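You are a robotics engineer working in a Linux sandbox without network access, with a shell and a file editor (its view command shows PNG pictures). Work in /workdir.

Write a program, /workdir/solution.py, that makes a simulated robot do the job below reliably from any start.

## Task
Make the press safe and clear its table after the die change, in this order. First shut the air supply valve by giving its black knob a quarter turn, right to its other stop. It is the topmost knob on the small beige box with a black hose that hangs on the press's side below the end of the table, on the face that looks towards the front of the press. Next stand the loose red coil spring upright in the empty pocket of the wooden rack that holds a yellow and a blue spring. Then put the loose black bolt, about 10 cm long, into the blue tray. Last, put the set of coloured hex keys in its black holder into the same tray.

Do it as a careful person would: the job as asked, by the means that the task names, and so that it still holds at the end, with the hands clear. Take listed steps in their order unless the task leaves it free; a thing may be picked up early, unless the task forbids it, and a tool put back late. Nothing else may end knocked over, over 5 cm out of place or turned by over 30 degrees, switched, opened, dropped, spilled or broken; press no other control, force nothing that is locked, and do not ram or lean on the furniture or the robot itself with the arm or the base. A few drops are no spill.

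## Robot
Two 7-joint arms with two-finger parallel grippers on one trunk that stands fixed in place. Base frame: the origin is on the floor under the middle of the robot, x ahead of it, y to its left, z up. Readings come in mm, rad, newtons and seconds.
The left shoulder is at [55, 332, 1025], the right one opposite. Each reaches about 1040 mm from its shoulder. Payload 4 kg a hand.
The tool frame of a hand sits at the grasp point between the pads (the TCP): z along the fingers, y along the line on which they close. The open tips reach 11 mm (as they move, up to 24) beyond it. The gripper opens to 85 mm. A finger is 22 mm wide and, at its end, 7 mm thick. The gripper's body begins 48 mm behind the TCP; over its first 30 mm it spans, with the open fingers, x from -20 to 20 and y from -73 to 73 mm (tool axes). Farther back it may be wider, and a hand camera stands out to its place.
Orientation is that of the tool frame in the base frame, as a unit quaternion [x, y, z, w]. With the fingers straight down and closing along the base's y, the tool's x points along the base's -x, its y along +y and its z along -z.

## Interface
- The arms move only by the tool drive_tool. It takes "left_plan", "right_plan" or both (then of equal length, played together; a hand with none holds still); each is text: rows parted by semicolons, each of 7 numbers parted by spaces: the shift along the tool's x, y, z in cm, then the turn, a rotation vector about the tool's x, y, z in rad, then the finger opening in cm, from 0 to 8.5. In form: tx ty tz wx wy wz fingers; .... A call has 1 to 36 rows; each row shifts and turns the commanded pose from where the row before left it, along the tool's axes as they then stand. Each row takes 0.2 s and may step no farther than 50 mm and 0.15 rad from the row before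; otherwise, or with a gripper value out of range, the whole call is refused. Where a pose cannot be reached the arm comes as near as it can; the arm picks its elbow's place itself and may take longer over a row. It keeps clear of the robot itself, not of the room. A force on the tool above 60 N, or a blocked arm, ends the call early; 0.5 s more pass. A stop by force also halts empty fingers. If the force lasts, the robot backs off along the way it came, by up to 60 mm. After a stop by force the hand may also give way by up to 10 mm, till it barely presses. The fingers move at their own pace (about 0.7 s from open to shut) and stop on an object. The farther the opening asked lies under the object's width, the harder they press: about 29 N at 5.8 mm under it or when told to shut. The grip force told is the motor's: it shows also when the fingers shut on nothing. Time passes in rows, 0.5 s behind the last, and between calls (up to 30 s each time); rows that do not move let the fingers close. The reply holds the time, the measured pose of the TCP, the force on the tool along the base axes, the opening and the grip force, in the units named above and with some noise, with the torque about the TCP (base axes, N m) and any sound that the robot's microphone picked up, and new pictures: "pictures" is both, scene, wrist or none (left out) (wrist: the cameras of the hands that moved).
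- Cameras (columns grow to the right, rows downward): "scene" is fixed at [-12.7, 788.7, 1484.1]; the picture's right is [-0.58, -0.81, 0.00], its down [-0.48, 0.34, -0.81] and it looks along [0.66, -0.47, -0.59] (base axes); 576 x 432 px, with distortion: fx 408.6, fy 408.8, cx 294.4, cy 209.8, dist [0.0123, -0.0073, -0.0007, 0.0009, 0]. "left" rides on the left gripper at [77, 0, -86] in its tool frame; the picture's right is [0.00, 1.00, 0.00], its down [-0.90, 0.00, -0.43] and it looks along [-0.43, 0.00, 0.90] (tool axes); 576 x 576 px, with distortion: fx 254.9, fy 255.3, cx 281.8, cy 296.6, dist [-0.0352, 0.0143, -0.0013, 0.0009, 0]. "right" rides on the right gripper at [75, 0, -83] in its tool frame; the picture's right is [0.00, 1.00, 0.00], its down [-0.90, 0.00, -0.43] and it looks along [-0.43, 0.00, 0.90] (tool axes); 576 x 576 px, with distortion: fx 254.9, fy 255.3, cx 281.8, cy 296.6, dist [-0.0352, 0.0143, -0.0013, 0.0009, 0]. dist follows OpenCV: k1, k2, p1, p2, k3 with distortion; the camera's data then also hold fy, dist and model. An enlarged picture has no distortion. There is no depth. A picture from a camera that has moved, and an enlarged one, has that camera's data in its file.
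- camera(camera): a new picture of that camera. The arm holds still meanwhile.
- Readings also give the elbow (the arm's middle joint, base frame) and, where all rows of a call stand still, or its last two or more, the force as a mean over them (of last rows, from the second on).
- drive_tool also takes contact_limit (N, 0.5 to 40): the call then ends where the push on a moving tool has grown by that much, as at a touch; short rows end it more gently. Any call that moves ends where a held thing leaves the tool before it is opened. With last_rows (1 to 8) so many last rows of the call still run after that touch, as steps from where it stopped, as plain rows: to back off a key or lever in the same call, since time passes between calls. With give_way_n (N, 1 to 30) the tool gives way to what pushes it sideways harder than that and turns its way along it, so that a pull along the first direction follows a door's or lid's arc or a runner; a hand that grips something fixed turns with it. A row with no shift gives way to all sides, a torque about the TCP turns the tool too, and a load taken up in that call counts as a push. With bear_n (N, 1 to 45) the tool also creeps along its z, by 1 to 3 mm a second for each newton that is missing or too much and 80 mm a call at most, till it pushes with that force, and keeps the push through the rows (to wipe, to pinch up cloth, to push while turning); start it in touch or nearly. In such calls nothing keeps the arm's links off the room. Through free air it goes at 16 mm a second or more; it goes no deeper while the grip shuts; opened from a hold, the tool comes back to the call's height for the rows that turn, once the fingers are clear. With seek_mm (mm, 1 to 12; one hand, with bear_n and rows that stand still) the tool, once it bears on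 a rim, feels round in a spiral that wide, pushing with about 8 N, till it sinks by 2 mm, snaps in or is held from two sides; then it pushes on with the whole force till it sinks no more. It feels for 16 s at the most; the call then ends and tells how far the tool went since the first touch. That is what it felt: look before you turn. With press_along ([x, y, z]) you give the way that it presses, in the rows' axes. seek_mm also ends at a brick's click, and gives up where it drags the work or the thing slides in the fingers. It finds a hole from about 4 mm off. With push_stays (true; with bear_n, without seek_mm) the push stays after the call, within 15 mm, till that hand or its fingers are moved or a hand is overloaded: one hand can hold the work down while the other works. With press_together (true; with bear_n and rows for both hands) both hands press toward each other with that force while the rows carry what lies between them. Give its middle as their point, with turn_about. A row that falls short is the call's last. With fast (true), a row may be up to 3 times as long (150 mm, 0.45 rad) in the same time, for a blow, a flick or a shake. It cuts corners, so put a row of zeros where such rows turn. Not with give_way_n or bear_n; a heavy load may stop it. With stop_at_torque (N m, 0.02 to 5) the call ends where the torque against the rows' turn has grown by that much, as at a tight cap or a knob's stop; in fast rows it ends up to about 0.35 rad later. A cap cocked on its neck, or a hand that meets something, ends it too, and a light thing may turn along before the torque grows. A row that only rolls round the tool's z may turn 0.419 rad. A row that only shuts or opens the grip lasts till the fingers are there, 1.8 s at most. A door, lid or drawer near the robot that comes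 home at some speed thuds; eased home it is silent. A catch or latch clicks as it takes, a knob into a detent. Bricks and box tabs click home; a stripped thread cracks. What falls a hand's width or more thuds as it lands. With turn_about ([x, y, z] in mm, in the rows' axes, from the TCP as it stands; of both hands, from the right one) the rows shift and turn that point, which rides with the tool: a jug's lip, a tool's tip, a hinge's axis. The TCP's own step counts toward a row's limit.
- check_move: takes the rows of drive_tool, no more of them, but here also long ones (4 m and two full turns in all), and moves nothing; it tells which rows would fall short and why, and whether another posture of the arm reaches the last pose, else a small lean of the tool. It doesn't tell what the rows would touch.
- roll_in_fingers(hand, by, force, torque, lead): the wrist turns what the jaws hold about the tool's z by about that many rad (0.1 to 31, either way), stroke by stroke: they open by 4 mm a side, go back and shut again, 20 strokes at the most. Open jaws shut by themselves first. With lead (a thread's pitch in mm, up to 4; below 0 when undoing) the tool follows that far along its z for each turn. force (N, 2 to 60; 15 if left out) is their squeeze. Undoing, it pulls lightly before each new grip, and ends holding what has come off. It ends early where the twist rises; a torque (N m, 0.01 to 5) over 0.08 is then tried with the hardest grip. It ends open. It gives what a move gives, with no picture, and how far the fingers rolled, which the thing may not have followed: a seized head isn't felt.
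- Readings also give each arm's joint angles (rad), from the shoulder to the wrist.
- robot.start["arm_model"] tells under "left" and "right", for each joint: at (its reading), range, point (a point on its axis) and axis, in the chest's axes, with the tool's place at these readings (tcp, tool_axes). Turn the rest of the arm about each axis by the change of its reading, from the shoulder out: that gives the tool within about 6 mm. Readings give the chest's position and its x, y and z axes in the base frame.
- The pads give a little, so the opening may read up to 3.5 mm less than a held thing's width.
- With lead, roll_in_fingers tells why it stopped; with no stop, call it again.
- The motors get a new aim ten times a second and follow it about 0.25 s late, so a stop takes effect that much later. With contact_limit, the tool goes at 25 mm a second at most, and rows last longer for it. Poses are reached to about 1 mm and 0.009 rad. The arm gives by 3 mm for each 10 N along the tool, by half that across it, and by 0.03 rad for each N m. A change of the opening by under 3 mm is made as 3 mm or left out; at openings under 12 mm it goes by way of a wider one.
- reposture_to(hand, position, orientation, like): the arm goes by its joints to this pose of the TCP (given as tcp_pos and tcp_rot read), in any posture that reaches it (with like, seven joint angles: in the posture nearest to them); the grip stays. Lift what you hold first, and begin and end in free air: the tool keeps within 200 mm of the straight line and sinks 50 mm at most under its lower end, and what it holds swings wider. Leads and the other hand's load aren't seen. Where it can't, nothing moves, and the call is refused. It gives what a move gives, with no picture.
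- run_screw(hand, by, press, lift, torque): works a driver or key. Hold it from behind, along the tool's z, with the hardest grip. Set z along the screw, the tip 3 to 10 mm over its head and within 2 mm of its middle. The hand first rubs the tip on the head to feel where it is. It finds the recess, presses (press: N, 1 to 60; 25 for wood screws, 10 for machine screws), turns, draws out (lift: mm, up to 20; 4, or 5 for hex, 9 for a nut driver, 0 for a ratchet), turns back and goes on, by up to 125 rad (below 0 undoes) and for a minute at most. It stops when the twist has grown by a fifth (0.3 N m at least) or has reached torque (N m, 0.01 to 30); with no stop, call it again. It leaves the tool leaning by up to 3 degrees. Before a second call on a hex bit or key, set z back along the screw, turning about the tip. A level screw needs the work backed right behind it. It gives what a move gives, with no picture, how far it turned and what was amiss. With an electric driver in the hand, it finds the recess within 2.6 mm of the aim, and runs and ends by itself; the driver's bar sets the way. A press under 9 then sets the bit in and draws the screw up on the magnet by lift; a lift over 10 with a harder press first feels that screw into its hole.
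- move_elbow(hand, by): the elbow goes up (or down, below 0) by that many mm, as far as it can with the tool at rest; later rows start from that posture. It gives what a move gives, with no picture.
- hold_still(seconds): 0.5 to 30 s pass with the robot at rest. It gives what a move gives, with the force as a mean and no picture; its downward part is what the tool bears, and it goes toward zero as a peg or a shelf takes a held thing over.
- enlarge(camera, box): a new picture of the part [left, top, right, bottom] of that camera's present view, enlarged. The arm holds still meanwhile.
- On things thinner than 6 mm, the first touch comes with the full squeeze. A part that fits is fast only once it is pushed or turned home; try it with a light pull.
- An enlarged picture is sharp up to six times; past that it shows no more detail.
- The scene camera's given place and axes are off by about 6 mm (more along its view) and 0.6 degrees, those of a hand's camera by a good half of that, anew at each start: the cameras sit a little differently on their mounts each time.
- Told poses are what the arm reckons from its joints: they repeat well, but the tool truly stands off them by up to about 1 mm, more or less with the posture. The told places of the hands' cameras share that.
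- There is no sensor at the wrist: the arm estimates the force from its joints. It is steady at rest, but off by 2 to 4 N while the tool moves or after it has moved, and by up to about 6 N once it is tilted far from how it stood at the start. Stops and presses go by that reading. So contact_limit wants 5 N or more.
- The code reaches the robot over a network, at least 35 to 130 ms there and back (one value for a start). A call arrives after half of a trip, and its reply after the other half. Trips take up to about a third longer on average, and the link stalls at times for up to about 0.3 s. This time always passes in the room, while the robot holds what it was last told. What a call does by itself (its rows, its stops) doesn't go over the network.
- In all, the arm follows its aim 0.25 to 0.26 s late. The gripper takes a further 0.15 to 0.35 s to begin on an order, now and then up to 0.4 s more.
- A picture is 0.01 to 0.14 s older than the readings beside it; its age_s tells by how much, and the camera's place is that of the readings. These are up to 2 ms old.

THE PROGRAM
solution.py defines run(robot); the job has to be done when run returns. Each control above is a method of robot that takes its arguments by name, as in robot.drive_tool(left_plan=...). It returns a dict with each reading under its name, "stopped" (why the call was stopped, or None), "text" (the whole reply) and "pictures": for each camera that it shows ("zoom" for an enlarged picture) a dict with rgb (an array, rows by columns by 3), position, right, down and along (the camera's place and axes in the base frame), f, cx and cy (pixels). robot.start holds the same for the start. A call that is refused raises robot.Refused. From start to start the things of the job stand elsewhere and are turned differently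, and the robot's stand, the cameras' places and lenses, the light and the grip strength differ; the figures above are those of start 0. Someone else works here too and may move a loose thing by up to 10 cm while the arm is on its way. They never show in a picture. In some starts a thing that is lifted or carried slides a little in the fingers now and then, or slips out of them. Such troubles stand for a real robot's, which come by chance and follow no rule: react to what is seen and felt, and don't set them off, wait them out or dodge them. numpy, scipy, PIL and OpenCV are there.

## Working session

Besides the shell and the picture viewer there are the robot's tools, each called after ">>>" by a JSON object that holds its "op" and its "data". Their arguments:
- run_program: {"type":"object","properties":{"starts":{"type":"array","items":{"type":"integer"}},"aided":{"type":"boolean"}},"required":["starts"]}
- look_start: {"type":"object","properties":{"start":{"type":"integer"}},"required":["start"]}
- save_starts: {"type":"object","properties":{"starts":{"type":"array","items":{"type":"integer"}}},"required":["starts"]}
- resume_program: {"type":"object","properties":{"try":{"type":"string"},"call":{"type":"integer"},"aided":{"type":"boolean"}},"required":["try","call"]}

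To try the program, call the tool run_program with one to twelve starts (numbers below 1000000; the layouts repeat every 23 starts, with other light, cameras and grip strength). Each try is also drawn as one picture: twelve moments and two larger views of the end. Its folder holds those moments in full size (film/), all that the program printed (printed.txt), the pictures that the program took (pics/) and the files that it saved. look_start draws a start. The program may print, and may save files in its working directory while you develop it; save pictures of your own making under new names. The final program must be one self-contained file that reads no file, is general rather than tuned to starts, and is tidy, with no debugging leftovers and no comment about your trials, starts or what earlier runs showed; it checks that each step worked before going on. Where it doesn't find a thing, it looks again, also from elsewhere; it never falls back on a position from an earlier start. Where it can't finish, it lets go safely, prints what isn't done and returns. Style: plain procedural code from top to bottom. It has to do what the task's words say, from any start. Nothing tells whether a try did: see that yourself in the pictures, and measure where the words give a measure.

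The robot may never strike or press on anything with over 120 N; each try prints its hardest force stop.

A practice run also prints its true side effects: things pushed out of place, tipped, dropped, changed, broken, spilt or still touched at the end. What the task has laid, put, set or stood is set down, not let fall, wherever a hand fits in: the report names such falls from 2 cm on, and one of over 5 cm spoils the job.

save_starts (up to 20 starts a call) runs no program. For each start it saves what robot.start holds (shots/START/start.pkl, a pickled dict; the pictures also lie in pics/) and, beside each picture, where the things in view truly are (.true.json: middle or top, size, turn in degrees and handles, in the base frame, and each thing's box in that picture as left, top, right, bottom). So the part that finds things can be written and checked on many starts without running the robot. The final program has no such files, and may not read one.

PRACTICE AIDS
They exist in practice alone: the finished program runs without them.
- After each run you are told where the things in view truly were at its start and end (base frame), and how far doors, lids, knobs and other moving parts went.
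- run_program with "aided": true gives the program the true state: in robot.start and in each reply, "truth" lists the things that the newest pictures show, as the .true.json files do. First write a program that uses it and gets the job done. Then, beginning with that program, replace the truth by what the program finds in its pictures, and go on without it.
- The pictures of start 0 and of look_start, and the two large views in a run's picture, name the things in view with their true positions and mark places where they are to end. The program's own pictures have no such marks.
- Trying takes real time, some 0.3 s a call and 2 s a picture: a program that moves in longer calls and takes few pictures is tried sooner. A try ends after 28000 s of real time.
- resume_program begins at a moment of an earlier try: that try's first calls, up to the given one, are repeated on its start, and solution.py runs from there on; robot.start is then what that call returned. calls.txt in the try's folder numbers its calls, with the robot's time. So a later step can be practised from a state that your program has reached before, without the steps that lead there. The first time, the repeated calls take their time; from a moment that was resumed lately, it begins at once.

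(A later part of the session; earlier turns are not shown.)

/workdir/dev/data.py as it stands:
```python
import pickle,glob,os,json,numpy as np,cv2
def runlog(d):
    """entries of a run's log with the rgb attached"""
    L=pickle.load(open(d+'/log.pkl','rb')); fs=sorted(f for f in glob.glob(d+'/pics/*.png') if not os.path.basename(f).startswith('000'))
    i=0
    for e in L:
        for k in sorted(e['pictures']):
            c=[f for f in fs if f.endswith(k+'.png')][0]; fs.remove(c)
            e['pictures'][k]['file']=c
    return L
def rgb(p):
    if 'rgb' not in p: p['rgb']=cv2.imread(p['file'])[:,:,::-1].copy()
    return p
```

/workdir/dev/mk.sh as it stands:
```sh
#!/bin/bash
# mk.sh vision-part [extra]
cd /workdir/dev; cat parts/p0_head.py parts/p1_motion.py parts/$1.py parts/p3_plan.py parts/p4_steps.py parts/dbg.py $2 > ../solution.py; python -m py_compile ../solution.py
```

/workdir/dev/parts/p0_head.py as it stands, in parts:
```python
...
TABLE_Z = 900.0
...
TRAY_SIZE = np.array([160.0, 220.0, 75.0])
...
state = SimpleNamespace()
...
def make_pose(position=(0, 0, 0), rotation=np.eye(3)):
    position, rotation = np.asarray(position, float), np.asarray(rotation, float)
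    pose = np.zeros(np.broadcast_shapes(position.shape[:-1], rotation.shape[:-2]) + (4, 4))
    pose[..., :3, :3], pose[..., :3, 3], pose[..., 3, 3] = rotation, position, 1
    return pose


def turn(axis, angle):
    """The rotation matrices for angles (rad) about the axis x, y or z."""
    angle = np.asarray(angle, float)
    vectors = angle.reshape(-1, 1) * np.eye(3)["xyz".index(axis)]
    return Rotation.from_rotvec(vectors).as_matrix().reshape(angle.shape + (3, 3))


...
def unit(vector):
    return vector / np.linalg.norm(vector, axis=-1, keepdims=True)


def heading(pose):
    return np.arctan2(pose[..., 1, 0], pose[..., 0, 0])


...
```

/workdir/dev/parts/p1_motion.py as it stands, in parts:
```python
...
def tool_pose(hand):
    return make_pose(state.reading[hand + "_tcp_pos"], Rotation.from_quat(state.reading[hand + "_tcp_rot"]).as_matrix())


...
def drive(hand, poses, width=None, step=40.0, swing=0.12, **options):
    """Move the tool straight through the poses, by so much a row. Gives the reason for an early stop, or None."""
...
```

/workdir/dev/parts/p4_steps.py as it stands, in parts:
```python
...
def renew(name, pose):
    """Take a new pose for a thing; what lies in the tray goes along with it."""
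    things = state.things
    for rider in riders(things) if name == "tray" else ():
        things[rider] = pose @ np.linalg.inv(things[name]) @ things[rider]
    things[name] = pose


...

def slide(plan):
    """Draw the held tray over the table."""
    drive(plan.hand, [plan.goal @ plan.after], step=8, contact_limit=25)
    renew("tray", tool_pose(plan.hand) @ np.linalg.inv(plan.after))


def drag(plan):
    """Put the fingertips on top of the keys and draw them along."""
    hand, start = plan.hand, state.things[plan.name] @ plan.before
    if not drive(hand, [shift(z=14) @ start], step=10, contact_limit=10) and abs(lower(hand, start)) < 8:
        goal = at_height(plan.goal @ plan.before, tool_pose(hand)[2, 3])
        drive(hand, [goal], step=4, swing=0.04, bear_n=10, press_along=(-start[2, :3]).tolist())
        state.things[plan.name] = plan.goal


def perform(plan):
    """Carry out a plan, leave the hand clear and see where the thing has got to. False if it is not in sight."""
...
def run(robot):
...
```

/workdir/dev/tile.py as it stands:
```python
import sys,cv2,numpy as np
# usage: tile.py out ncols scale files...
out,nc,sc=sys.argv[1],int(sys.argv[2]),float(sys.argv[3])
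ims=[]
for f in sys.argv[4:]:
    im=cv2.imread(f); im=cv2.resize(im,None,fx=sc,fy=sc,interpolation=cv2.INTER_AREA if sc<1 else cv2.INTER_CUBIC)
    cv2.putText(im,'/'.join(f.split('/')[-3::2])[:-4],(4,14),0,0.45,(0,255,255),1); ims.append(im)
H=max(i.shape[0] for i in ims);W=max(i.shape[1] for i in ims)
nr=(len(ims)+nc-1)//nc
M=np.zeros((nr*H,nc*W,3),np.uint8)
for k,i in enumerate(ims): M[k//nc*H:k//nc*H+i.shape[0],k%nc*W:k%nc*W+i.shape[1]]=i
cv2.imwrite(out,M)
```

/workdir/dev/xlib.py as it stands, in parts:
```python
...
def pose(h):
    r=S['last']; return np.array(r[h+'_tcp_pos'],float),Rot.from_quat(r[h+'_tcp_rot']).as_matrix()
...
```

>>> {"op": "run_program", "data": {"starts": [0,2,3,5,6,16], "aided": true}}

```text
start 0: the program ran to its end; ended at 229 s after 127 calls; force stops 0; side effects: none; picture: runs/015_start0/film.png
truly, at the start (base frame, mm): air supply valve middle [504.0, 311.0, 533.0], turned to 45.0 degrees (shut -45.0, open 45.0); die spring middle [848.0, 349.0, 945.0], turned -134.0 degrees; free spring pocket top [831.0, 180.0, 911.0], turned 135.0 degrees; short slot bolt middle [494.0, 515.0, 950.0], turned 121.0 degrees; parts tray middle [706.0, 621.0, 937.0], turned -116.0 degrees; hex key set middle [938.0, 486.0, 914.0], turned 27.0 degrees
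truly, at the end (base frame, mm): air supply valve middle [504.0, 311.0, 533.0], turned to -45.0 degrees (shut -45.0, open 45.0); die spring middle [831.0, 180.0, 957.0], turned -115.0 degrees; free spring pocket top [831.0, 180.0, 911.0], turned 135.0 degrees; short slot bolt middle [771.0, 617.0, 954.0], turned 156.0 degrees; parts tray middle [706.0, 621.0, 937.0], turned -116.0 degrees; hex key set middle [679.0, 634.0, 918.0], turned 23.0 degrees
truly, parts that move: air supply valve turns from -45 (shut) to 45 (open) degrees: 45 at the start, -45 to 45 on the way, -45 at the end; right run button slides from 0 (shut) to 6 (open) mm: -0 at the start, -0 to -0 on the way, -0 at the end
move-spring/l/c2/t35 move-bolt/l/c5/t30 move-keys/l/c8/t55 move-keys/l/c5/t15 move-keys/l/c5/t15 move-keys/l/c5/t15

start 2: the program ran to its end; ended at 330 s after 191 calls; force stops 0; side effects: none; picture: runs/015_start2/film.png
truly, at the start (base frame, mm): air supply valve middle [626.0, -87.0, 533.0], turned to 45.0 degrees (shut -45.0, open 45.0); die spring middle [736.0, -232.0, 945.0], turned -11.0 degrees; free spring pocket top [765.0, -410.0, 911.0], turned 90.0 degrees; short slot bolt middle [771.0, -46.0, 950.0], turned -179.0 degrees; parts tray middle [946.0, -2.0, 937.0], turned 17.0 degrees; hex key set middle [990.0, -369.0, 914.0], turned -72.0 degrees
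truly, at the end (base frame, mm): air supply valve middle [626.0, -87.0, 533.0], turned to -45.0 degrees (shut -45.0, open 45.0); die spring middle [765.0, -410.0, 957.0], turned -27.0 degrees; free spring pocket top [765.0, -410.0, 911.0], turned 90.0 degrees; short slot bolt middle [891.0, 45.0, 954.0], turned -160.0 degrees; parts tray middle [944.0, 0.0, 937.0], turned 18.0 degrees; hex key set middle [952.0, -28.0, 918.0], turned 18.0 degrees
truly, parts that move: air supply valve turns from -45 (shut) to 45 (open) degrees: 45 at the start, -45 to 45 on the way, -45 at the end
move-spring/r/c2/t30 move-bolt/l/c5/t45 drag-keys/r/c8/t60 move-keys/r/c6/t50 SLIP move-tray/r/c3/t55 move-tray/r/c3/t45 move-keys/r/c5/t35 move-tray/r/c3/t55

start 3: the program ran to its end; ended at 353 s after 204 calls; force stops 0; side effects: none; picture: runs/015_start3/film.png
truly, at the start (base frame, mm): air supply valve middle [576.0, -87.0, 533.0], turned to 45.0 degrees (shut -45.0, open 45.0); die spring middle [695.0, -492.0, 945.0], turned 69.0 degrees; free spring pocket top [715.0, -410.0, 911.0], turned 90.0 degrees; short slot bolt middle [676.0, -144.0, 950.0], turned 140.0 degrees; parts tray middle [908.0, 12.0, 937.0], turned 4.0 degrees; hex key set middle [896.0, -225.0, 914.0], turned 148.0 degrees
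truly, at the end (base frame, mm): air supply valve middle [576.0, -87.0, 533.0], turned to -45.0 degrees (shut -45.0, open 45.0); die spring middle [716.0, -410.0, 957.0], turned 63.0 degrees; free spring pocket top [715.0, -410.0, 911.0], turned 90.0 degrees; short slot bolt middle [850.0, 69.0, 954.0], turned -175.0 degrees; parts tray middle [907.0, 12.0, 937.0], turned 5.0 degrees; hex key set middle [912.0, -18.0, 918.0], turned -176.0 degrees
truly, parts that move: air supply valve turns from -45 (shut) to 45 (open) degrees: 45 at the start, -45 to 45 on the way, -45 at the end
move-spring/r/c2/t30 SLIP move-spring/r/c2/t30 move-bolt/l/c5/t40 move-keys/r/c4/t50 move-tray/r/c3/t45 move-tray/r/c3/t35 move-tray/r/c3/t35 move-keys/r/c5/t35 move-tray/r/c3/t45

start 5: the program ran to its end; ended at 266 s after 142 calls; force stops 0; side effects: none; picture: runs/015_start5/film.png
truly, at the start (base frame, mm): air supply valve middle [504.0, 311.0, 533.0], turned to 45.0 degrees (shut -45.0, open 45.0); die spring middle [746.0, 210.0, 945.0], turned -7.0 degrees; free spring pocket top [831.0, 180.0, 911.0], turned 135.0 degrees; short slot bolt middle [672.0, 394.0, 950.0], turned 60.0 degrees; parts tray middle [780.0, 680.0, 937.0], turned -48.0 degrees; hex key set middle [943.0, 400.0, 914.0], turned 102.0 degrees
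truly, at the end (base frame, mm): air supply valve middle [504.0, 311.0, 533.0], turned to -45.0 degrees (shut -45.0, open 45.0); die spring middle [831.0, 180.0, 957.0], turned 15.0 degrees; free spring pocket top [831.0, 180.0, 911.0], turned 135.0 degrees; short slot bolt middle [752.0, 623.0, 954.0], turned 51.0 degrees; parts tray middle [780.0, 680.0, 937.0], turned -48.0 degrees; hex key set middle [811.0, 692.0, 918.0], turned -168.0 degrees
truly, parts that move: air supply valve turns from -45 (shut) to 45 (open) degrees: 45 at the start, -45 to 45 on the way, -45 at the end
move-spring/l/c2/t30 move-bolt/l/c5/t30 drag-keys/l/c5/t44 move-tray/l/c3/t25 move-keys/l/c6/t35 move-tray/l/c3/t25

start 6: the program ran to its end; ended at 350 s after 180 calls; force stops 0; side effects: none; picture: runs/015_start6/film.png
truly, at the start (base frame, mm): air supply valve middle [626.0, -87.0, 533.0], turned to 45.0 degrees (shut -45.0, open 45.0); die spring middle [904.0, -312.0, 945.0], turned -83.0 degrees; free spring pocket top [765.0, -410.0, 911.0], turned 90.0 degrees; short slot bolt middle [760.0, 74.0, 950.0], turned 1.0 degrees; parts tray middle [1007.0, -14.0, 937.0], turned -62.0 degrees; hex key set middle [985.0, -222.0, 914.0], turned -94.0 degrees
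truly, at the end (base frame, mm): air supply valve middle [626.0, -87.0, 533.0], turned to -45.0 degrees (shut -45.0, open 45.0); die spring middle [766.0, -410.0, 957.0], turned -73.0 degrees; free spring pocket top [765.0, -410.0, 911.0], turned 90.0 degrees; short slot bolt middle [941.0, -20.0, 954.0], turned 2.0 degrees; parts tray middle [1004.0, -13.0, 937.0], turned -61.0 degrees; hex key set middle [1025.0, 14.0, 918.0], turned -131.0 degrees
truly, parts that move: air supply valve turns from -45 (shut) to 45 (open) degrees: 45 at the start, -45 to 45 on the way, -45 at the end
move-spring/r/c2/t40 move-bolt/r/c6/t55 SLIP move-bolt/r/c6/t55 drag-keys/r/c5/t56 move-keys/r/c5/t50 SLIP SLIP move-tray/r/c4/t60 move-keys/r/c7/t35 move-tray/r/c4/t60

start 16: the program ran to its end; ended at 286 s after 155 calls; force stops 0; side effects: none; picture: runs/015_start16/film.png
truly, at the start (base frame, mm): air supply valve middle [626.0, -136.0, 533.0], turned to 45.0 degrees (shut -45.0, open 45.0); die spring middle [726.0, -361.0, 945.0], turned 121.0 degrees; free spring pocket top [765.0, -460.0, 911.0], turned 90.0 degrees; short slot bolt middle [789.0, -148.0, 950.0], turned -38.0 degrees; parts tray middle [1004.0, -53.0, 937.0], turned -48.0 degrees; hex key set middle [1054.0, -427.0, 914.0], turned -36.0 degrees
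truly, at the end (base frame, mm): air supply valve middle [626.0, -136.0, 533.0], turned to -45.0 degrees (shut -45.0, open 45.0); die spring middle [765.0, -459.0, 957.0], turned 103.0 degrees; free spring pocket top [765.0, -460.0, 911.0], turned 90.0 degrees; short slot bolt middle [942.0, -76.0, 954.0], turned -34.0 degrees; parts tray middle [1003.0, -54.0, 937.0], turned -48.0 degrees; hex key set middle [1034.0, -44.0, 918.0], turned 2.0 degrees
truly, parts that move: air supply valve turns from -45 (shut) to 45 (open) degrees: 45 at the start, -45 to 45 on the way, -45 at the end
move-spring/r/c2/t30 move-bolt/r/c5/t50 move-keys/r/c8/t65 move-tray/r/c5/t45 move-keys/r/c5/t30 move-tray/r/c5/t45
```

```bash
cd /workdir; for s in 2 6; do echo == $s; grep -B4 -A4 "left the tool" runs/015_start$s/debug.txt | cut -c1-150; done; echo == 3;  grep -E "PLAN|picture tray|picture keys" runs/015_start3/debug.txt | cut -c1-150 | tail -28; echo == 2; grep -E "PLAN|picture tray" runs/015_start2/debug.txt | cut -c1-150 | tail -16;  grep -h TILTED runs/015*/debug.txt | head -5; grep -h "NOTE ('knob" runs/015*/debug.txt | cut -c1-50
```

```text
== 2
  [106] picture keys back 130 keys [ 886. -271.  914.] -74
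  [107] 197.4 drive r [ 864.5 -250.2  973.1] w84.8 g0.0 F[-1.4, 0.2, 0.2]  
  [108] picture keys back 50 keys [ 886. -271.  914.] -74
  [109] 200.0 drive r [ 879.3 -264.8  926.8] w84.8 g0.0 F[-1.0, 2.0, 1.9]  
  [110] 201.7 drive r [ 879.2 -264.4  926.7] w35.8 g32.8 F[-1.4, 1.0, -1.9] stopped in row 1 (right hand): the held thing left the tool; the commanded
  [111] 202.6 drive r [ 879.3 -264.6  947.1] w35.8 g37.4 F[-0.3, 0.0, -2.8]  
  [112] 204.8 drive r [ 732.2 -269.3  947.6] w35.8 g38.0 F[-1.6, 0.7, -3.0]  
  [113] picture keys over keys [ 748. -268.  931.] 0
  [114] 205.7 drive r [ 733.  -270.8  947.7] w35.8 g37.6 F[-0.2, 0.6, -3.2]  
== 6
  [64] 124.1 drive r [ 731.6   56.7 1031.8] w44.0 g0.2 F[-1.5, 0.7, -0.3]  
  [65] picture bolt back 50 bolt [760.  74. 950.] 1
  [66] 126.9 drive r [750.4  69.5 988. ] w44.0 g0.0 F[-1.8, -0.1, -1.6]  
  [67] 128.8 drive r [750.3  69.1 987.4] w16.0 g44.1 F[-1.3, 0.2, -0.7]  
  [68] 130.4 drive r [ 750.3   69.4 1063.3] w0.0 g33.4 F[-1.1, 0.4, -1.3] stopped in row 5 (right hand): the held thing left the tool; the commanded p
  [69] 131.8 drive r [ 714.8   48.2 1143.7] w0.0 g33.7 F[-2.6, 1.2, -1.9]  
  [70] 133.7 drive r [ 714.7   48.4 1142.9] w85.1 g0.0 F[-2.7, 1.5, -1.5]  
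  [71] picture bolt left bolt [759.  74. 950.] 0
  [74] picture stock
--
  [117] picture keys back 50 keys [ 883. -220.  914.] -113
  [118] 225.9 drive r [ 878.1 -227.3  927.7] w64.3 g0.0 F[-1.8, 0.2, -0.2]  
  [119] 228.0 drive r [ 878.2 -227.8  928.2] w36.0 g43.8 F[-1.5, 2.1, 1.4]  
  [120] 228.9 drive r [ 878.2 -227.7  945.5] w36.0 g43.5 F[-1.4, 1.0, -3.6]  
  [121] 231.3 drive r [ 733.2 -269.8  951.7] w0.0 g33.7 F[-0.1, 2.2, 2.0] stopped in row 9 (right hand): the held thing left the tool; the commanded p
  [122] 232.2 drive r [ 720.4 -269.5  977.8] w0.0 g32.2 F[-0.4, 0.7, -1.1] stopped in row 2 (right hand): the held thing left the tool; the commanded 
  [123] 233.9 drive r [ 720.5 -269.2  977.9] w84.8 g0.1 F[-0.6, 0.8, -1.3]  
  [124] picture keys left keys [ 762. -261.  914.] -167
  [127] picture stock
PLAN move-tray/r/c4/t60 from [1007.  -14.  900.] to [801.4 -14.  900. ]
== 3
PLAN move-spring/r/c2/t30 from [ 695. -491.  900.] to [ 715.  -410.   911.5]
PLAN move-bolt/l/c5/t40 from [ 676. -144.  900.] to [879.87  70.18 904.  ]
PLAN move-keys/r/c4/t50 from [ 896. -225.  900.] to [ 691.4 -270.   900. ]
  [104] picture keys back 130 keys [ 896. -225.  914.] 148
  [106] picture keys back 50 keys [ 896. -225.  914.] 148
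  [111] picture keys over keys [ 689. -269.  933.] 180
  [118] picture keys left keys [ 690. -271.  914.] 180
PLAN move-tray/r/c3/t45 from [908.  12. 900.] to [806.4  12.  900. ]
  [125] picture tray back 130 tray [908.  12. 938.] 4
  [127] picture tray back 50 tray [908.  12. 938.] 4
  [134] picture tray left tray [868.   7. 938.] 0
PLAN move-tray/r/c3/t35 from [868.   7. 900.] to [806.4   7.  900. ]
  [141] picture tray back 130 tray [868.   7. 938.] 0
  [143] picture tray back 50 tray [868.   7. 938.] 0
  [150] picture tray left tray [868.   5. 938.] 0
PLAN move-tray/r/c3/t35 from [868.   5. 900.] to [806.4   5.  900. ]
  [156] picture tray back 130 tray [868.   5. 938.] 0
  [158] picture tray back 50 tray [868.   5. 938.] 0
  [165] picture tray left tray [841.   4. 938.] -1
PLAN move-keys/r/c5/t35 from [ 690. -271.  900.] to [840.48 -26.   904.  ]
  [172] picture keys back 130 keys [ 690. -271.  914.] 180
  [174] picture keys back 50 keys [ 690. -271.  914.] 180
  [179] picture keys over keys [ 843.  -28. 1007.] 179
  [186] picture keys left keys [843. -27. 918.] 179
PLAN move-tray/r/c3/t45 from [841.   4. 900.] to [908.  12. 900.]
  [192] picture tray back 130 tray [841.   4. 938.] -1
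  [194] picture tray back 50 tray [841.   4. 938.] -1
  [201] picture tray left tray [907.  12. 938.] 5
== 2
PLAN move-bolt/l/c5/t45 from [771. -46. 900.] to [905.51  48.36 904.  ]
PLAN drag-keys/r/c8/t60 from [ 990. -369.  900.] to [ 885. -269.  900.]
PLAN move-keys/r/c6/t50 from [ 886. -271.  900.] to [ 741.4 -270.   900. ]
PLAN move-tray/r/c3/t55 from [946.  -2. 900.] to [856.4  -2.  900. ]
  [127] picture tray back 130 tray [946.  -2. 938.] 17
  [129] picture tray back 50 tray [946.  -2. 938.] 17
  [136] picture tray left tray [917.  -2. 938.] 0
PLAN move-tray/r/c3/t45 from [917.  -2. 900.] to [856.4  -2.  900. ]
  [143] picture tray back 130 tray [917.  -2. 938.] 0
  [145] picture tray back 50 tray [917.  -2. 938.] 0
  [152] picture tray left tray [859.   0. 938.] -1
PLAN move-keys/r/c5/t35 from [ 748. -269.  900.] to [858.48 -30.   904.  ]
PLAN move-tray/r/c3/t55 from [859.   0. 900.] to [946.  -2. 900.]
  [179] picture tray back 130 tray [859.   0. 938.] -1
  [181] picture tray back 50 tray [859.   0. 938.] -1
  [188] picture tray left tray [944.   0. 938.] 18
NOTE ('knob', 90, 'stopped in row 34 (left hand): 
NOTE ('knob', 90, 'stopped in row 34 (left hand): 
NOTE ('knob', 91, 'stopped in row 35 (left hand): 
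NOTE ('knob', 90, 'stopped in row 34 (left hand): 
NOTE ('knob', 91, 'stopped in row 34 (left hand): 
NOTE ('knob', 91, 'stopped in row 35 (left hand): 
```

```bash
cd /workdir; sed -n '/PLAN move-tray/,$p' runs/015_start3/debug.txt | grep -E -A3 "picture tray back 50" | cut -c1-170; echo; for s in 2 5 6 16; do echo == $s; sed -n '/PLAN move-tray/,$p' runs/015_start$s/debug.txt | grep -E -A3 "picture tray back 50" | grep -v -E "picture|--" | awk 'NR%3!=1' | cut -c1-150; done
```

```text
  [127] picture tray back 50 tray [908.  12. 938.] 4
  [128] 231.7 drive r [906.3 -96.  978.5] w31.0 g0.1 F[-0.8, 0.6, 3.0]  
  [129] 233.0 drive r [905.7 -95.5 977.6] w2.9 g31.4 F[-1.0, 0.7, 2.7]  
  [130] 237.6 drive r [ 813.8 -100.   998.7] w4.0 g31.8 F[9.3, -2.0, 13.5]  
--
  [143] picture tray back 50 tray [868.   7. 938.] 0
  [144] 259.8 drive r [ 852.9 -101.   979.3] w31.7 g0.1 F[-2.7, -1.6, 1.9]  
  [145] 261.2 drive r [ 852.9 -100.5  979.7] w2.9 g31.2 F[-2.1, -1.1, 1.9]  
  [146] 264.2 drive r [ 798.4 -102.6  998.6] w2.9 g31.7 F[10.9, -0.6, 15.8]  
--
  [158] picture tray back 50 tray [868.   5. 938.] 0
  [159] 283.8 drive r [ 853.4 -102.6  978.7] w31.0 g0.1 F[-2.2, -1.4, 0.5]  
  [160] 285.2 drive r [ 853.4 -102.6  978.8] w2.9 g31.2 F[-1.9, -1.2, 0.7]  
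  [161] 288.2 drive r [ 791.7 -102.9  980.1] w3.2 g31.3 F[2.8, -0.7, 3.4]  
--
  [194] picture tray back 50 tray [841.   4. 938.] -1
  [195] 336.5 drive r [ 830.  -103.5  977.2] w31.7 g0.1 F[-1.8, 0.7, 3.0]  
  [196] 337.9 drive r [ 830.1 -103.4  977.2] w2.9 g31.6 F[-2.7, 0.6, 3.4]  
  [197] 342.3 drive r [906.3 -96.7 978.6] w3.2 g31.5 F[-1.7, -2.6, -0.1]  

== 2
  [131] 232.6 drive r [ 960.6 -111.8  975.5] w3.2 g32.8 F[1.0, 1.0, 0.2]  
  [132] 236.8 drive r [ 877.9 -116.6  988.1] w10.9 g38.0 F[10.6, -2.1, 4.8]  
  [147] 260.2 drive r [ 907.6 -110.8  978. ] w2.9 g33.5 F[-2.1, -1.1, 0.3]  
  [148] 263.2 drive r [ 847.4 -109.8  978. ] w3.2 g33.0 F[2.1, 0.2, -1.6]  
  [183] 314.6 drive r [ 846.6 -108.8  976.7] w2.9 g33.9 F[-1.0, 1.7, -0.2]  
  [184] 319.9 drive r [ 966.9 -107.5  976.3] w2.9 g34.1 F[-3.6, 0.7, -0.6]  
== 5
  [97] 190.5 drive l [722.8 733.9 979.9] w2.9 g36.7 F[2.4, -0.9, 0.9]  
  [98] 193.0 drive l [720.2 705.4 980.6] w2.9 g36.3 F[0.9, -1.3, -1.4]  
  [134] 252.4 drive l [720.  705.3 980.5] w2.9 g36.5 F[1.8, -1.4, 2.0]  
  [135] 255.0 drive l [724.5 734.6 980.9] w3.1 g35.8 F[0.9, -3.2, -1.2]  
== 6
  [135] 262.4 drive r [1002.7 -104.8  975.1] w2.9 g39.2 F[-2.4, 1.4, -0.2]  
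  [136] 271.4 drive r [ 795.3 -105.6  975.1] w2.9 g38.8 F[-1.0, -0.1, -1.2]  
  [172] 329.7 drive r [ 793.9 -105.4  975.2] w2.9 g39.1 F[-3.5, 1.9, -0.3]  
  [173] 338.7 drive r [1000.5 -103.9  975.3] w2.9 g39.3 F[-5.3, 1.6, 0.5]  
== 16
  [112] 207.0 drive r [900.2 -41.1 977.7] w2.8 g39.9 F[0.8, 1.7, -1.9]  
  [113] 215.7 drive r [697.4 -41.9 977.9] w3.2 g40.4 F[3.1, 2.0, -0.5]  
  [147] 266.6 drive r [697.6 -41.7 978. ] w3.2 g40.7 F[-0.2, 0.0, -1.1]  
  [148] 275.3 drive r [899.1 -41.8 977.7] w2.8 g40.7 F[-2.6, 1.1, -0.2]  
```

```bash
cd /workdir/dev; python - <<'E'
p='parts/p4_steps.py'; s=open(p).read()
i=s.index('def slide('); j=s.index('def drag(')
s=s[:i]+'''def slide(plan):
    """Draw the held tray over the table, tipped back a little so that its front does not catch in the slots."""
    hand = plan.hand
    start = tool_pose(hand) @ np.linalg.inv(plan.after)
    ahead = unit((plan.goal - start)[:3, 3] * (1, 1, 0))
    tip = make_pose(rotation=Rotation.from_rotvec(0.04 * np.cross(ahead, (0, 0, 1))).as_matrix())
    rears = [make_pose(pose[:3, 3] - ahead * (np.abs(ahead @ pose[:3, :2]) @ (TRAY_SIZE[:2] / 2 - 12))) for pose in (start, plan.goal)]
    tipped = [rear @ tip @ np.linalg.inv(rear) @ pose @ plan.after for rear, pose in zip(rears, (start, plan.goal))]
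    drive(hand, tipped[:1], swing=0.02)
    drive(hand, tipped[1:], step=8, contact_limit=9)
    back = tool_pose(hand) @ np.linalg.inv(plan.after)
    renew("tray", make_pose((*back[:2, 3], TABLE_Z), turn("z", heading(back))))
    drive(hand, [state.things["tray"] @ plan.after], swing=0.02)


'''+s[j:]
open(p,'w').write(s)
E
./mk.sh p2_truth
```

```text
(no output)
```

>>> {"op": "run_program", "data": {"starts": [2,3,4,8,9,11], "aided": true}}

```text
start 2: the program ran to its end; ended at 314 s after 180 calls; force stops 0; side effects: none; picture: runs/016_start2/film.png
truly, at the start (base frame, mm): air supply valve middle [626.0, -87.0, 533.0], turned to 45.0 degrees (shut -45.0, open 45.0); die spring middle [736.0, -232.0, 945.0], turned -11.0 degrees; free spring pocket top [765.0, -410.0, 911.0], turned 90.0 degrees; short slot bolt middle [771.0, -46.0, 950.0], turned -179.0 degrees; parts tray middle [946.0, -2.0, 937.0], turned 17.0 degrees; hex key set middle [990.0, -369.0, 914.0], turned -72.0 degrees
truly, at the end (base frame, mm): air supply valve middle [626.0, -87.0, 533.0], turned to -45.0 degrees (shut -45.0, open 45.0); die spring middle [765.0, -409.0, 957.0], turned -27.0 degrees; free spring pocket top [765.0, -410.0, 911.0], turned 90.0 degrees; short slot bolt middle [891.0, 45.0, 954.0], turned -154.0 degrees; parts tray middle [935.0, -4.0, 937.0], turned 18.0 degrees; hex key set middle [941.0, -31.0, 918.0], turned 19.0 degrees
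truly, parts that move: air supply valve turns from -45 (shut) to 45 (open) degrees: 45 at the start, -45 to 45 on the way, -45 at the end
move-spring/r/c2/t30 move-bolt/l/c5/t45 drag-keys/r/c8/t60 move-keys/r/c6/t50 move-tray/r/c3/t55 move-keys/r/c5/t35 move-tray/r/c3/t55

start 3: the program ran to its end; ended at 264 s after 142 calls; force stops 0; side effects: none; picture: runs/016_start3/film.png
truly, at the start (base frame, mm): air supply valve middle [576.0, -87.0, 533.0], turned to 45.0 degrees (shut -45.0, open 45.0); die spring middle [695.0, -492.0, 945.0], turned 69.0 degrees; free spring pocket top [715.0, -410.0, 911.0], turned 90.0 degrees; short slot bolt middle [676.0, -144.0, 950.0], turned 140.0 degrees; parts tray middle [908.0, 12.0, 937.0], turned 4.0 degrees; hex key set middle [896.0, -225.0, 914.0], turned 148.0 degrees
truly, at the end (base frame, mm): air supply valve middle [576.0, -87.0, 533.0], turned to -45.0 degrees (shut -45.0, open 45.0); die spring middle [716.0, -410.0, 957.0], turned 74.0 degrees; free spring pocket top [715.0, -410.0, 911.0], turned 90.0 degrees; short slot bolt middle [883.0, 70.0, 954.0], turned 170.0 degrees; parts tray middle [912.0, 13.0, 937.0], turned 4.0 degrees; hex key set middle [924.0, -3.0, 918.0], turned -96.0 degrees
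truly, parts that move: air supply valve turns from -45 (shut) to 45 (open) degrees: 45 at the start, -45 to 45 on the way, -45 at the end
move-spring/r/c2/t30 move-bolt/l/c5/t40 move-tray/r/c3/t45 move-keys/r/c7/t35 move-tray/r/c3/t45

start 4: the program ran to its end; ended at 248 s after 136 calls; force stops 0; side effects: none; picture: runs/016_start4/film.png
truly, at the start (base frame, mm): air supply valve middle [626.0, -36.0, 533.0], turned to 45.0 degrees (shut -45.0, open 45.0); die spring middle [721.0, -188.0, 945.0], turned 91.0 degrees; free spring pocket top [765.0, -360.0, 911.0], turned 90.0 degrees; short slot bolt middle [717.0, -56.0, 950.0], turned 50.0 degrees; parts tray middle [914.0, 38.0, 937.0], turned 109.0 degrees; hex key set middle [848.0, -220.0, 914.0], turned 142.0 degrees
truly, at the end (base frame, mm): air supply valve middle [626.0, -36.0, 533.0], turned to -45.0 degrees (shut -45.0, open 45.0); die spring middle [766.0, -358.0, 957.0], turned 80.0 degrees; free spring pocket top [765.0, -360.0, 911.0], turned 90.0 degrees; short slot bolt middle [868.0, -3.0, 954.0], turned 28.0 degrees; parts tray middle [917.0, 39.0, 937.0], turned 109.0 degrees; hex key set middle [951.0, 37.0, 918.0], turned 179.0 degrees
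truly, parts that move: air supply valve turns from -45 (shut) to 45 (open) degrees: 45 at the start, -45 to 45 on the way, -45 at the end
move-spring/r/c2/t30 move-bolt/r/c5/t45 move-tray/r/c3/t50 move-keys/r/c6/t35 move-tray/r/c3/t50

start 8: the program ran to its end; ended at 345 s after 183 calls; force stops 0; side effects: none; picture: runs/016_start8/film.png
truly, at the start (base frame, mm): air supply valve middle [626.0, -37.0, 533.0], turned to 45.0 degrees (shut -45.0, open 45.0); die spring middle [790.0, -248.0, 945.0], turned -91.0 degrees; free spring pocket top [765.0, -360.0, 911.0], turned 90.0 degrees; short slot bolt middle [734.0, -12.0, 950.0], turned 54.0 degrees; parts tray middle [1015.0, 49.0, 937.0], turned 103.0 degrees; hex key set middle [965.0, -285.0, 914.0], turned -104.0 degrees
truly, at the end (base frame, mm): air supply valve middle [626.0, -37.0, 533.0], turned to -45.0 degrees (shut -45.0, open 45.0); die spring middle [766.0, -359.0, 957.0], turned -100.0 degrees; free spring pocket top [765.0, -360.0, 911.0], turned 90.0 degrees; short slot bolt middle [955.0, 60.0, 954.0], turned 72.0 degrees; parts tray middle [1017.0, 49.0, 937.0], turned 103.0 degrees; hex key set middle [1043.0, 68.0, 918.0], turned -138.0 degrees
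truly, parts that move: air supply valve turns from -45 (shut) to 45 (open) degrees: 45 at the start, -45 to 45 on the way, -45 at the end
move-spring/r/c2/t30 move-bolt/l/c6/t55 drag-keys/r/c6/t60 move-keys/r/c6/t50 move-tray/r/c4/t60 move-keys/r/c6/t40 move-tray/r/c4/t60

start 9: the program ran to its end; ended at 254 s after 144 calls; force stops 0; side effects: none; picture: runs/016_start9/film.png
truly, at the start (base frame, mm): air supply valve middle [576.0, -137.0, 533.0], turned to 45.0 degrees (shut -45.0, open 45.0); die spring middle [656.0, -294.0, 945.0], turned -2.0 degrees; free spring pocket top [714.0, -460.0, 911.0], turned 90.0 degrees; short slot bolt middle [674.0, 5.0, 950.0], turned -65.0 degrees; parts tray middle [943.0, -48.0, 937.0], turned -40.0 degrees; hex key set middle [818.0, -297.0, 914.0], turned 19.0 degrees
truly, at the end (base frame, mm): air supply valve middle [576.0, -137.0, 533.0], turned to -45.0 degrees (shut -45.0, open 45.0); die spring middle [714.0, -460.0, 957.0], turned -25.0 degrees; free spring pocket top [714.0, -460.0, 911.0], turned 90.0 degrees; short slot bolt middle [885.0, -80.0, 954.0], turned -53.0 degrees; parts tray middle [943.0, -50.0, 937.0], turned -40.0 degrees; hex key set middle [972.0, -33.0, 918.0], turned 10.0 degrees
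truly, parts that move: air supply valve turns from -45 (shut) to 45 (open) degrees: 45 at the start, -45 to 45 on the way, -45 at the end
move-spring/r/c2/t30 move-bolt/r/c5/t45 move-tray/l/c4/t50 move-keys/r/c5/t30 move-tray/l/c4/t50

start 11: the program ran to its end; ended at 330 s after 251 calls; force stops 0; side effects: none; picture: runs/016_start11/film.png
truly, at the start (base frame, mm): air supply valve middle [676.0, -87.0, 533.0], turned to 45.0 degrees (shut -45.0, open 45.0); die spring middle [752.0, -271.0, 945.0], turned 180.0 degrees; free spring pocket top [815.0, -410.0, 911.0], turned 90.0 degrees; short slot bolt middle [760.0, -9.0, 950.0], turned -171.0 degrees; parts tray middle [941.0, -21.0, 937.0], turned 174.0 degrees; hex key set middle [837.0, -270.0, 914.0], turned 80.0 degrees
truly, at the end (base frame, mm): air supply valve middle [676.0, -87.0, 533.0], turned to -45.0 degrees (shut -45.0, open 45.0); die spring middle [741.0, -203.0, 918.0], turned -158.0 degrees; free spring pocket top [815.0, -410.0, 911.0], turned 90.0 degrees; short slot bolt middle [760.0, -9.0, 950.0], turned -171.0 degrees; parts tray middle [941.0, -21.0, 937.0], turned 174.0 degrees; hex key set middle [837.0, -270.0, 914.0], turned 80.0 degrees
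truly, parts that move: air supply valve turns from -45 (shut) to 45 (open) degrees: 45 at the start, -45 to 45 on the way, -45 at the end
move-spring/r/c2/t30 SLIP move-spring/r/c2/t30 move-spring/r/c2/t30 move-spring/r/c2/t30 move-spring/r/c2/t30 move-spring/r/c2/t30 move-spring/r/c2/t30 move-spring/r/c2/t30 move-spring/r/c2/t30 move-spring/r/c2/t30 move-spring/r/c2/t30 move-spring/r/c2/t30 move-spring/r/c2/t30 move-spring/r/c2/t30 move-spring/r/c2/t30 move-spring/r/c2/t30 Not done: standing the red spring in the rack; putting the bolt into the tray; putting the hex keys into the tray. Reason: too many attempts failed.
```

```bash
cd /workdir; grep -B6 -A5 "left the tool" runs/016_start11/debug.txt | cut -c1-250 | head -14; grep -m2 TILTED runs/016_start11/debug.txt; grep -n "" runs/016_start11/calls.txt | sed -n '44,56p' | cut -c1-100; python - <<'E'
import sys; sys.path.insert(0,'/workdir/dev')
from data import *
import subprocess
L=runlog('/workdir/runs/016_start11')
print([(e['call'],e['tag']) for e in L[:14]])
fs=[list(e['pictures'].values())[0]['file'] for e in (L[0],L[1],L[2],L[3],L[5],L[9],L[10],L[11])]
subprocess.run(['python','dev/tile.py','dev/t.png','4','0.85']+fs)
E
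```

```text
  [42] 86.3 drive r [ 713.2 -270.7 1109.7] w67.1 g0.1 F[0.9, -0.5, -1.1]  
  [43] picture spring back 130 spring [ 752. -271.  945.] 180
  [44] 88.6 drive r [ 732.6 -270.9 1032.3] w67.1 g0.0 F[0.8, 0.3, -0.1]  
  [45] picture spring back 50 spring [ 752. -271.  945.] 180
  [46] 91.3 drive r [ 746.7 -270.8  983.9] w67.1 g0.1 F[1.7, -0.2, 0.0]  
  [47] 93.9 drive r [ 747.3 -270.9  984.4] w38.9 g24.1 F[0.9, 0.1, 1.6]  
  [48] 95.6 drive r [ 747.3 -270.9 1078.7] w14.4 g1.6 F[0.1, 0.8, 0.4] stopped in row 6 (right hand): the held thing left the tool; the commanded pose is now the 
  [49] 96.8 drive r [ 747.  -270.9 1079. ] w30.8 g0.1 F[0.8, 0.2, -0.6]  
  [50] 98.2 drive r [ 724.3 -271.2 1165.7] w30.8 g0.1 F[0.7, 0.7, -0.8]  
  [51] 100.0 drive r [ 724.4 -271.2 1165.7] w85.1 g0.1 F[0.3, 0.3, 0.3]  
   TILTED {'name': 'die spring', 'centre': [741.0, -203.0, 918.0], 'size': [39.0, 39.0, 90.0], 'yaw': -158.0, 'tilt': 90, 'foot_top_z': [893.0, 943.0]}
  [52] picture spring left spring [ 741. -203.  938.] -158
   TILTED {'name': 'die spring', 'centre': [741.0, -203.0, 918.0], 'size': [39.0, 39.0, 90.0], 'yaw': -158.0, 'tilt': 90, 'foot_top_z': [893.0, 943.0]}
   TILTED {'name': 'die spring', 'centre': [741.0, -203.0, 918.0], 'size': [39.0, 39.0, 90.0], 'yaw': -158.0, 'tilt': 90, 'foot_top_z': [893.0, 943.0]}
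44:44 88.6 s drive_tool
45:45 88.7 s camera
46:46 91.3 s drive_tool
47:47 93.9 s drive_tool
48:48 95.6 s drive_tool
49:49 96.8 s drive_tool
50:50 98.2 s drive_tool
51:51 100.0 s drive_tool
52:52 100.0 s camera
53:53 101.4 s reposture_to
54:54 101.5 s camera
55:55 103.3 s drive_tool
56:56 104.7 s reposture_to
[(5, 'survey'), (6, 'survey'), (9, 'stock'), (20, 'valve back 130'), (22, 'valve back 50'), (29, 'valve back 80'), (39, 'stock'), (43, 'spring back 130'), (45, 'spring back 50'), (52, 'spring left'), (54, 'stock'), (58, 'spring back 130'), (60, 'spring back 50'), (65, 'spring left')]
```

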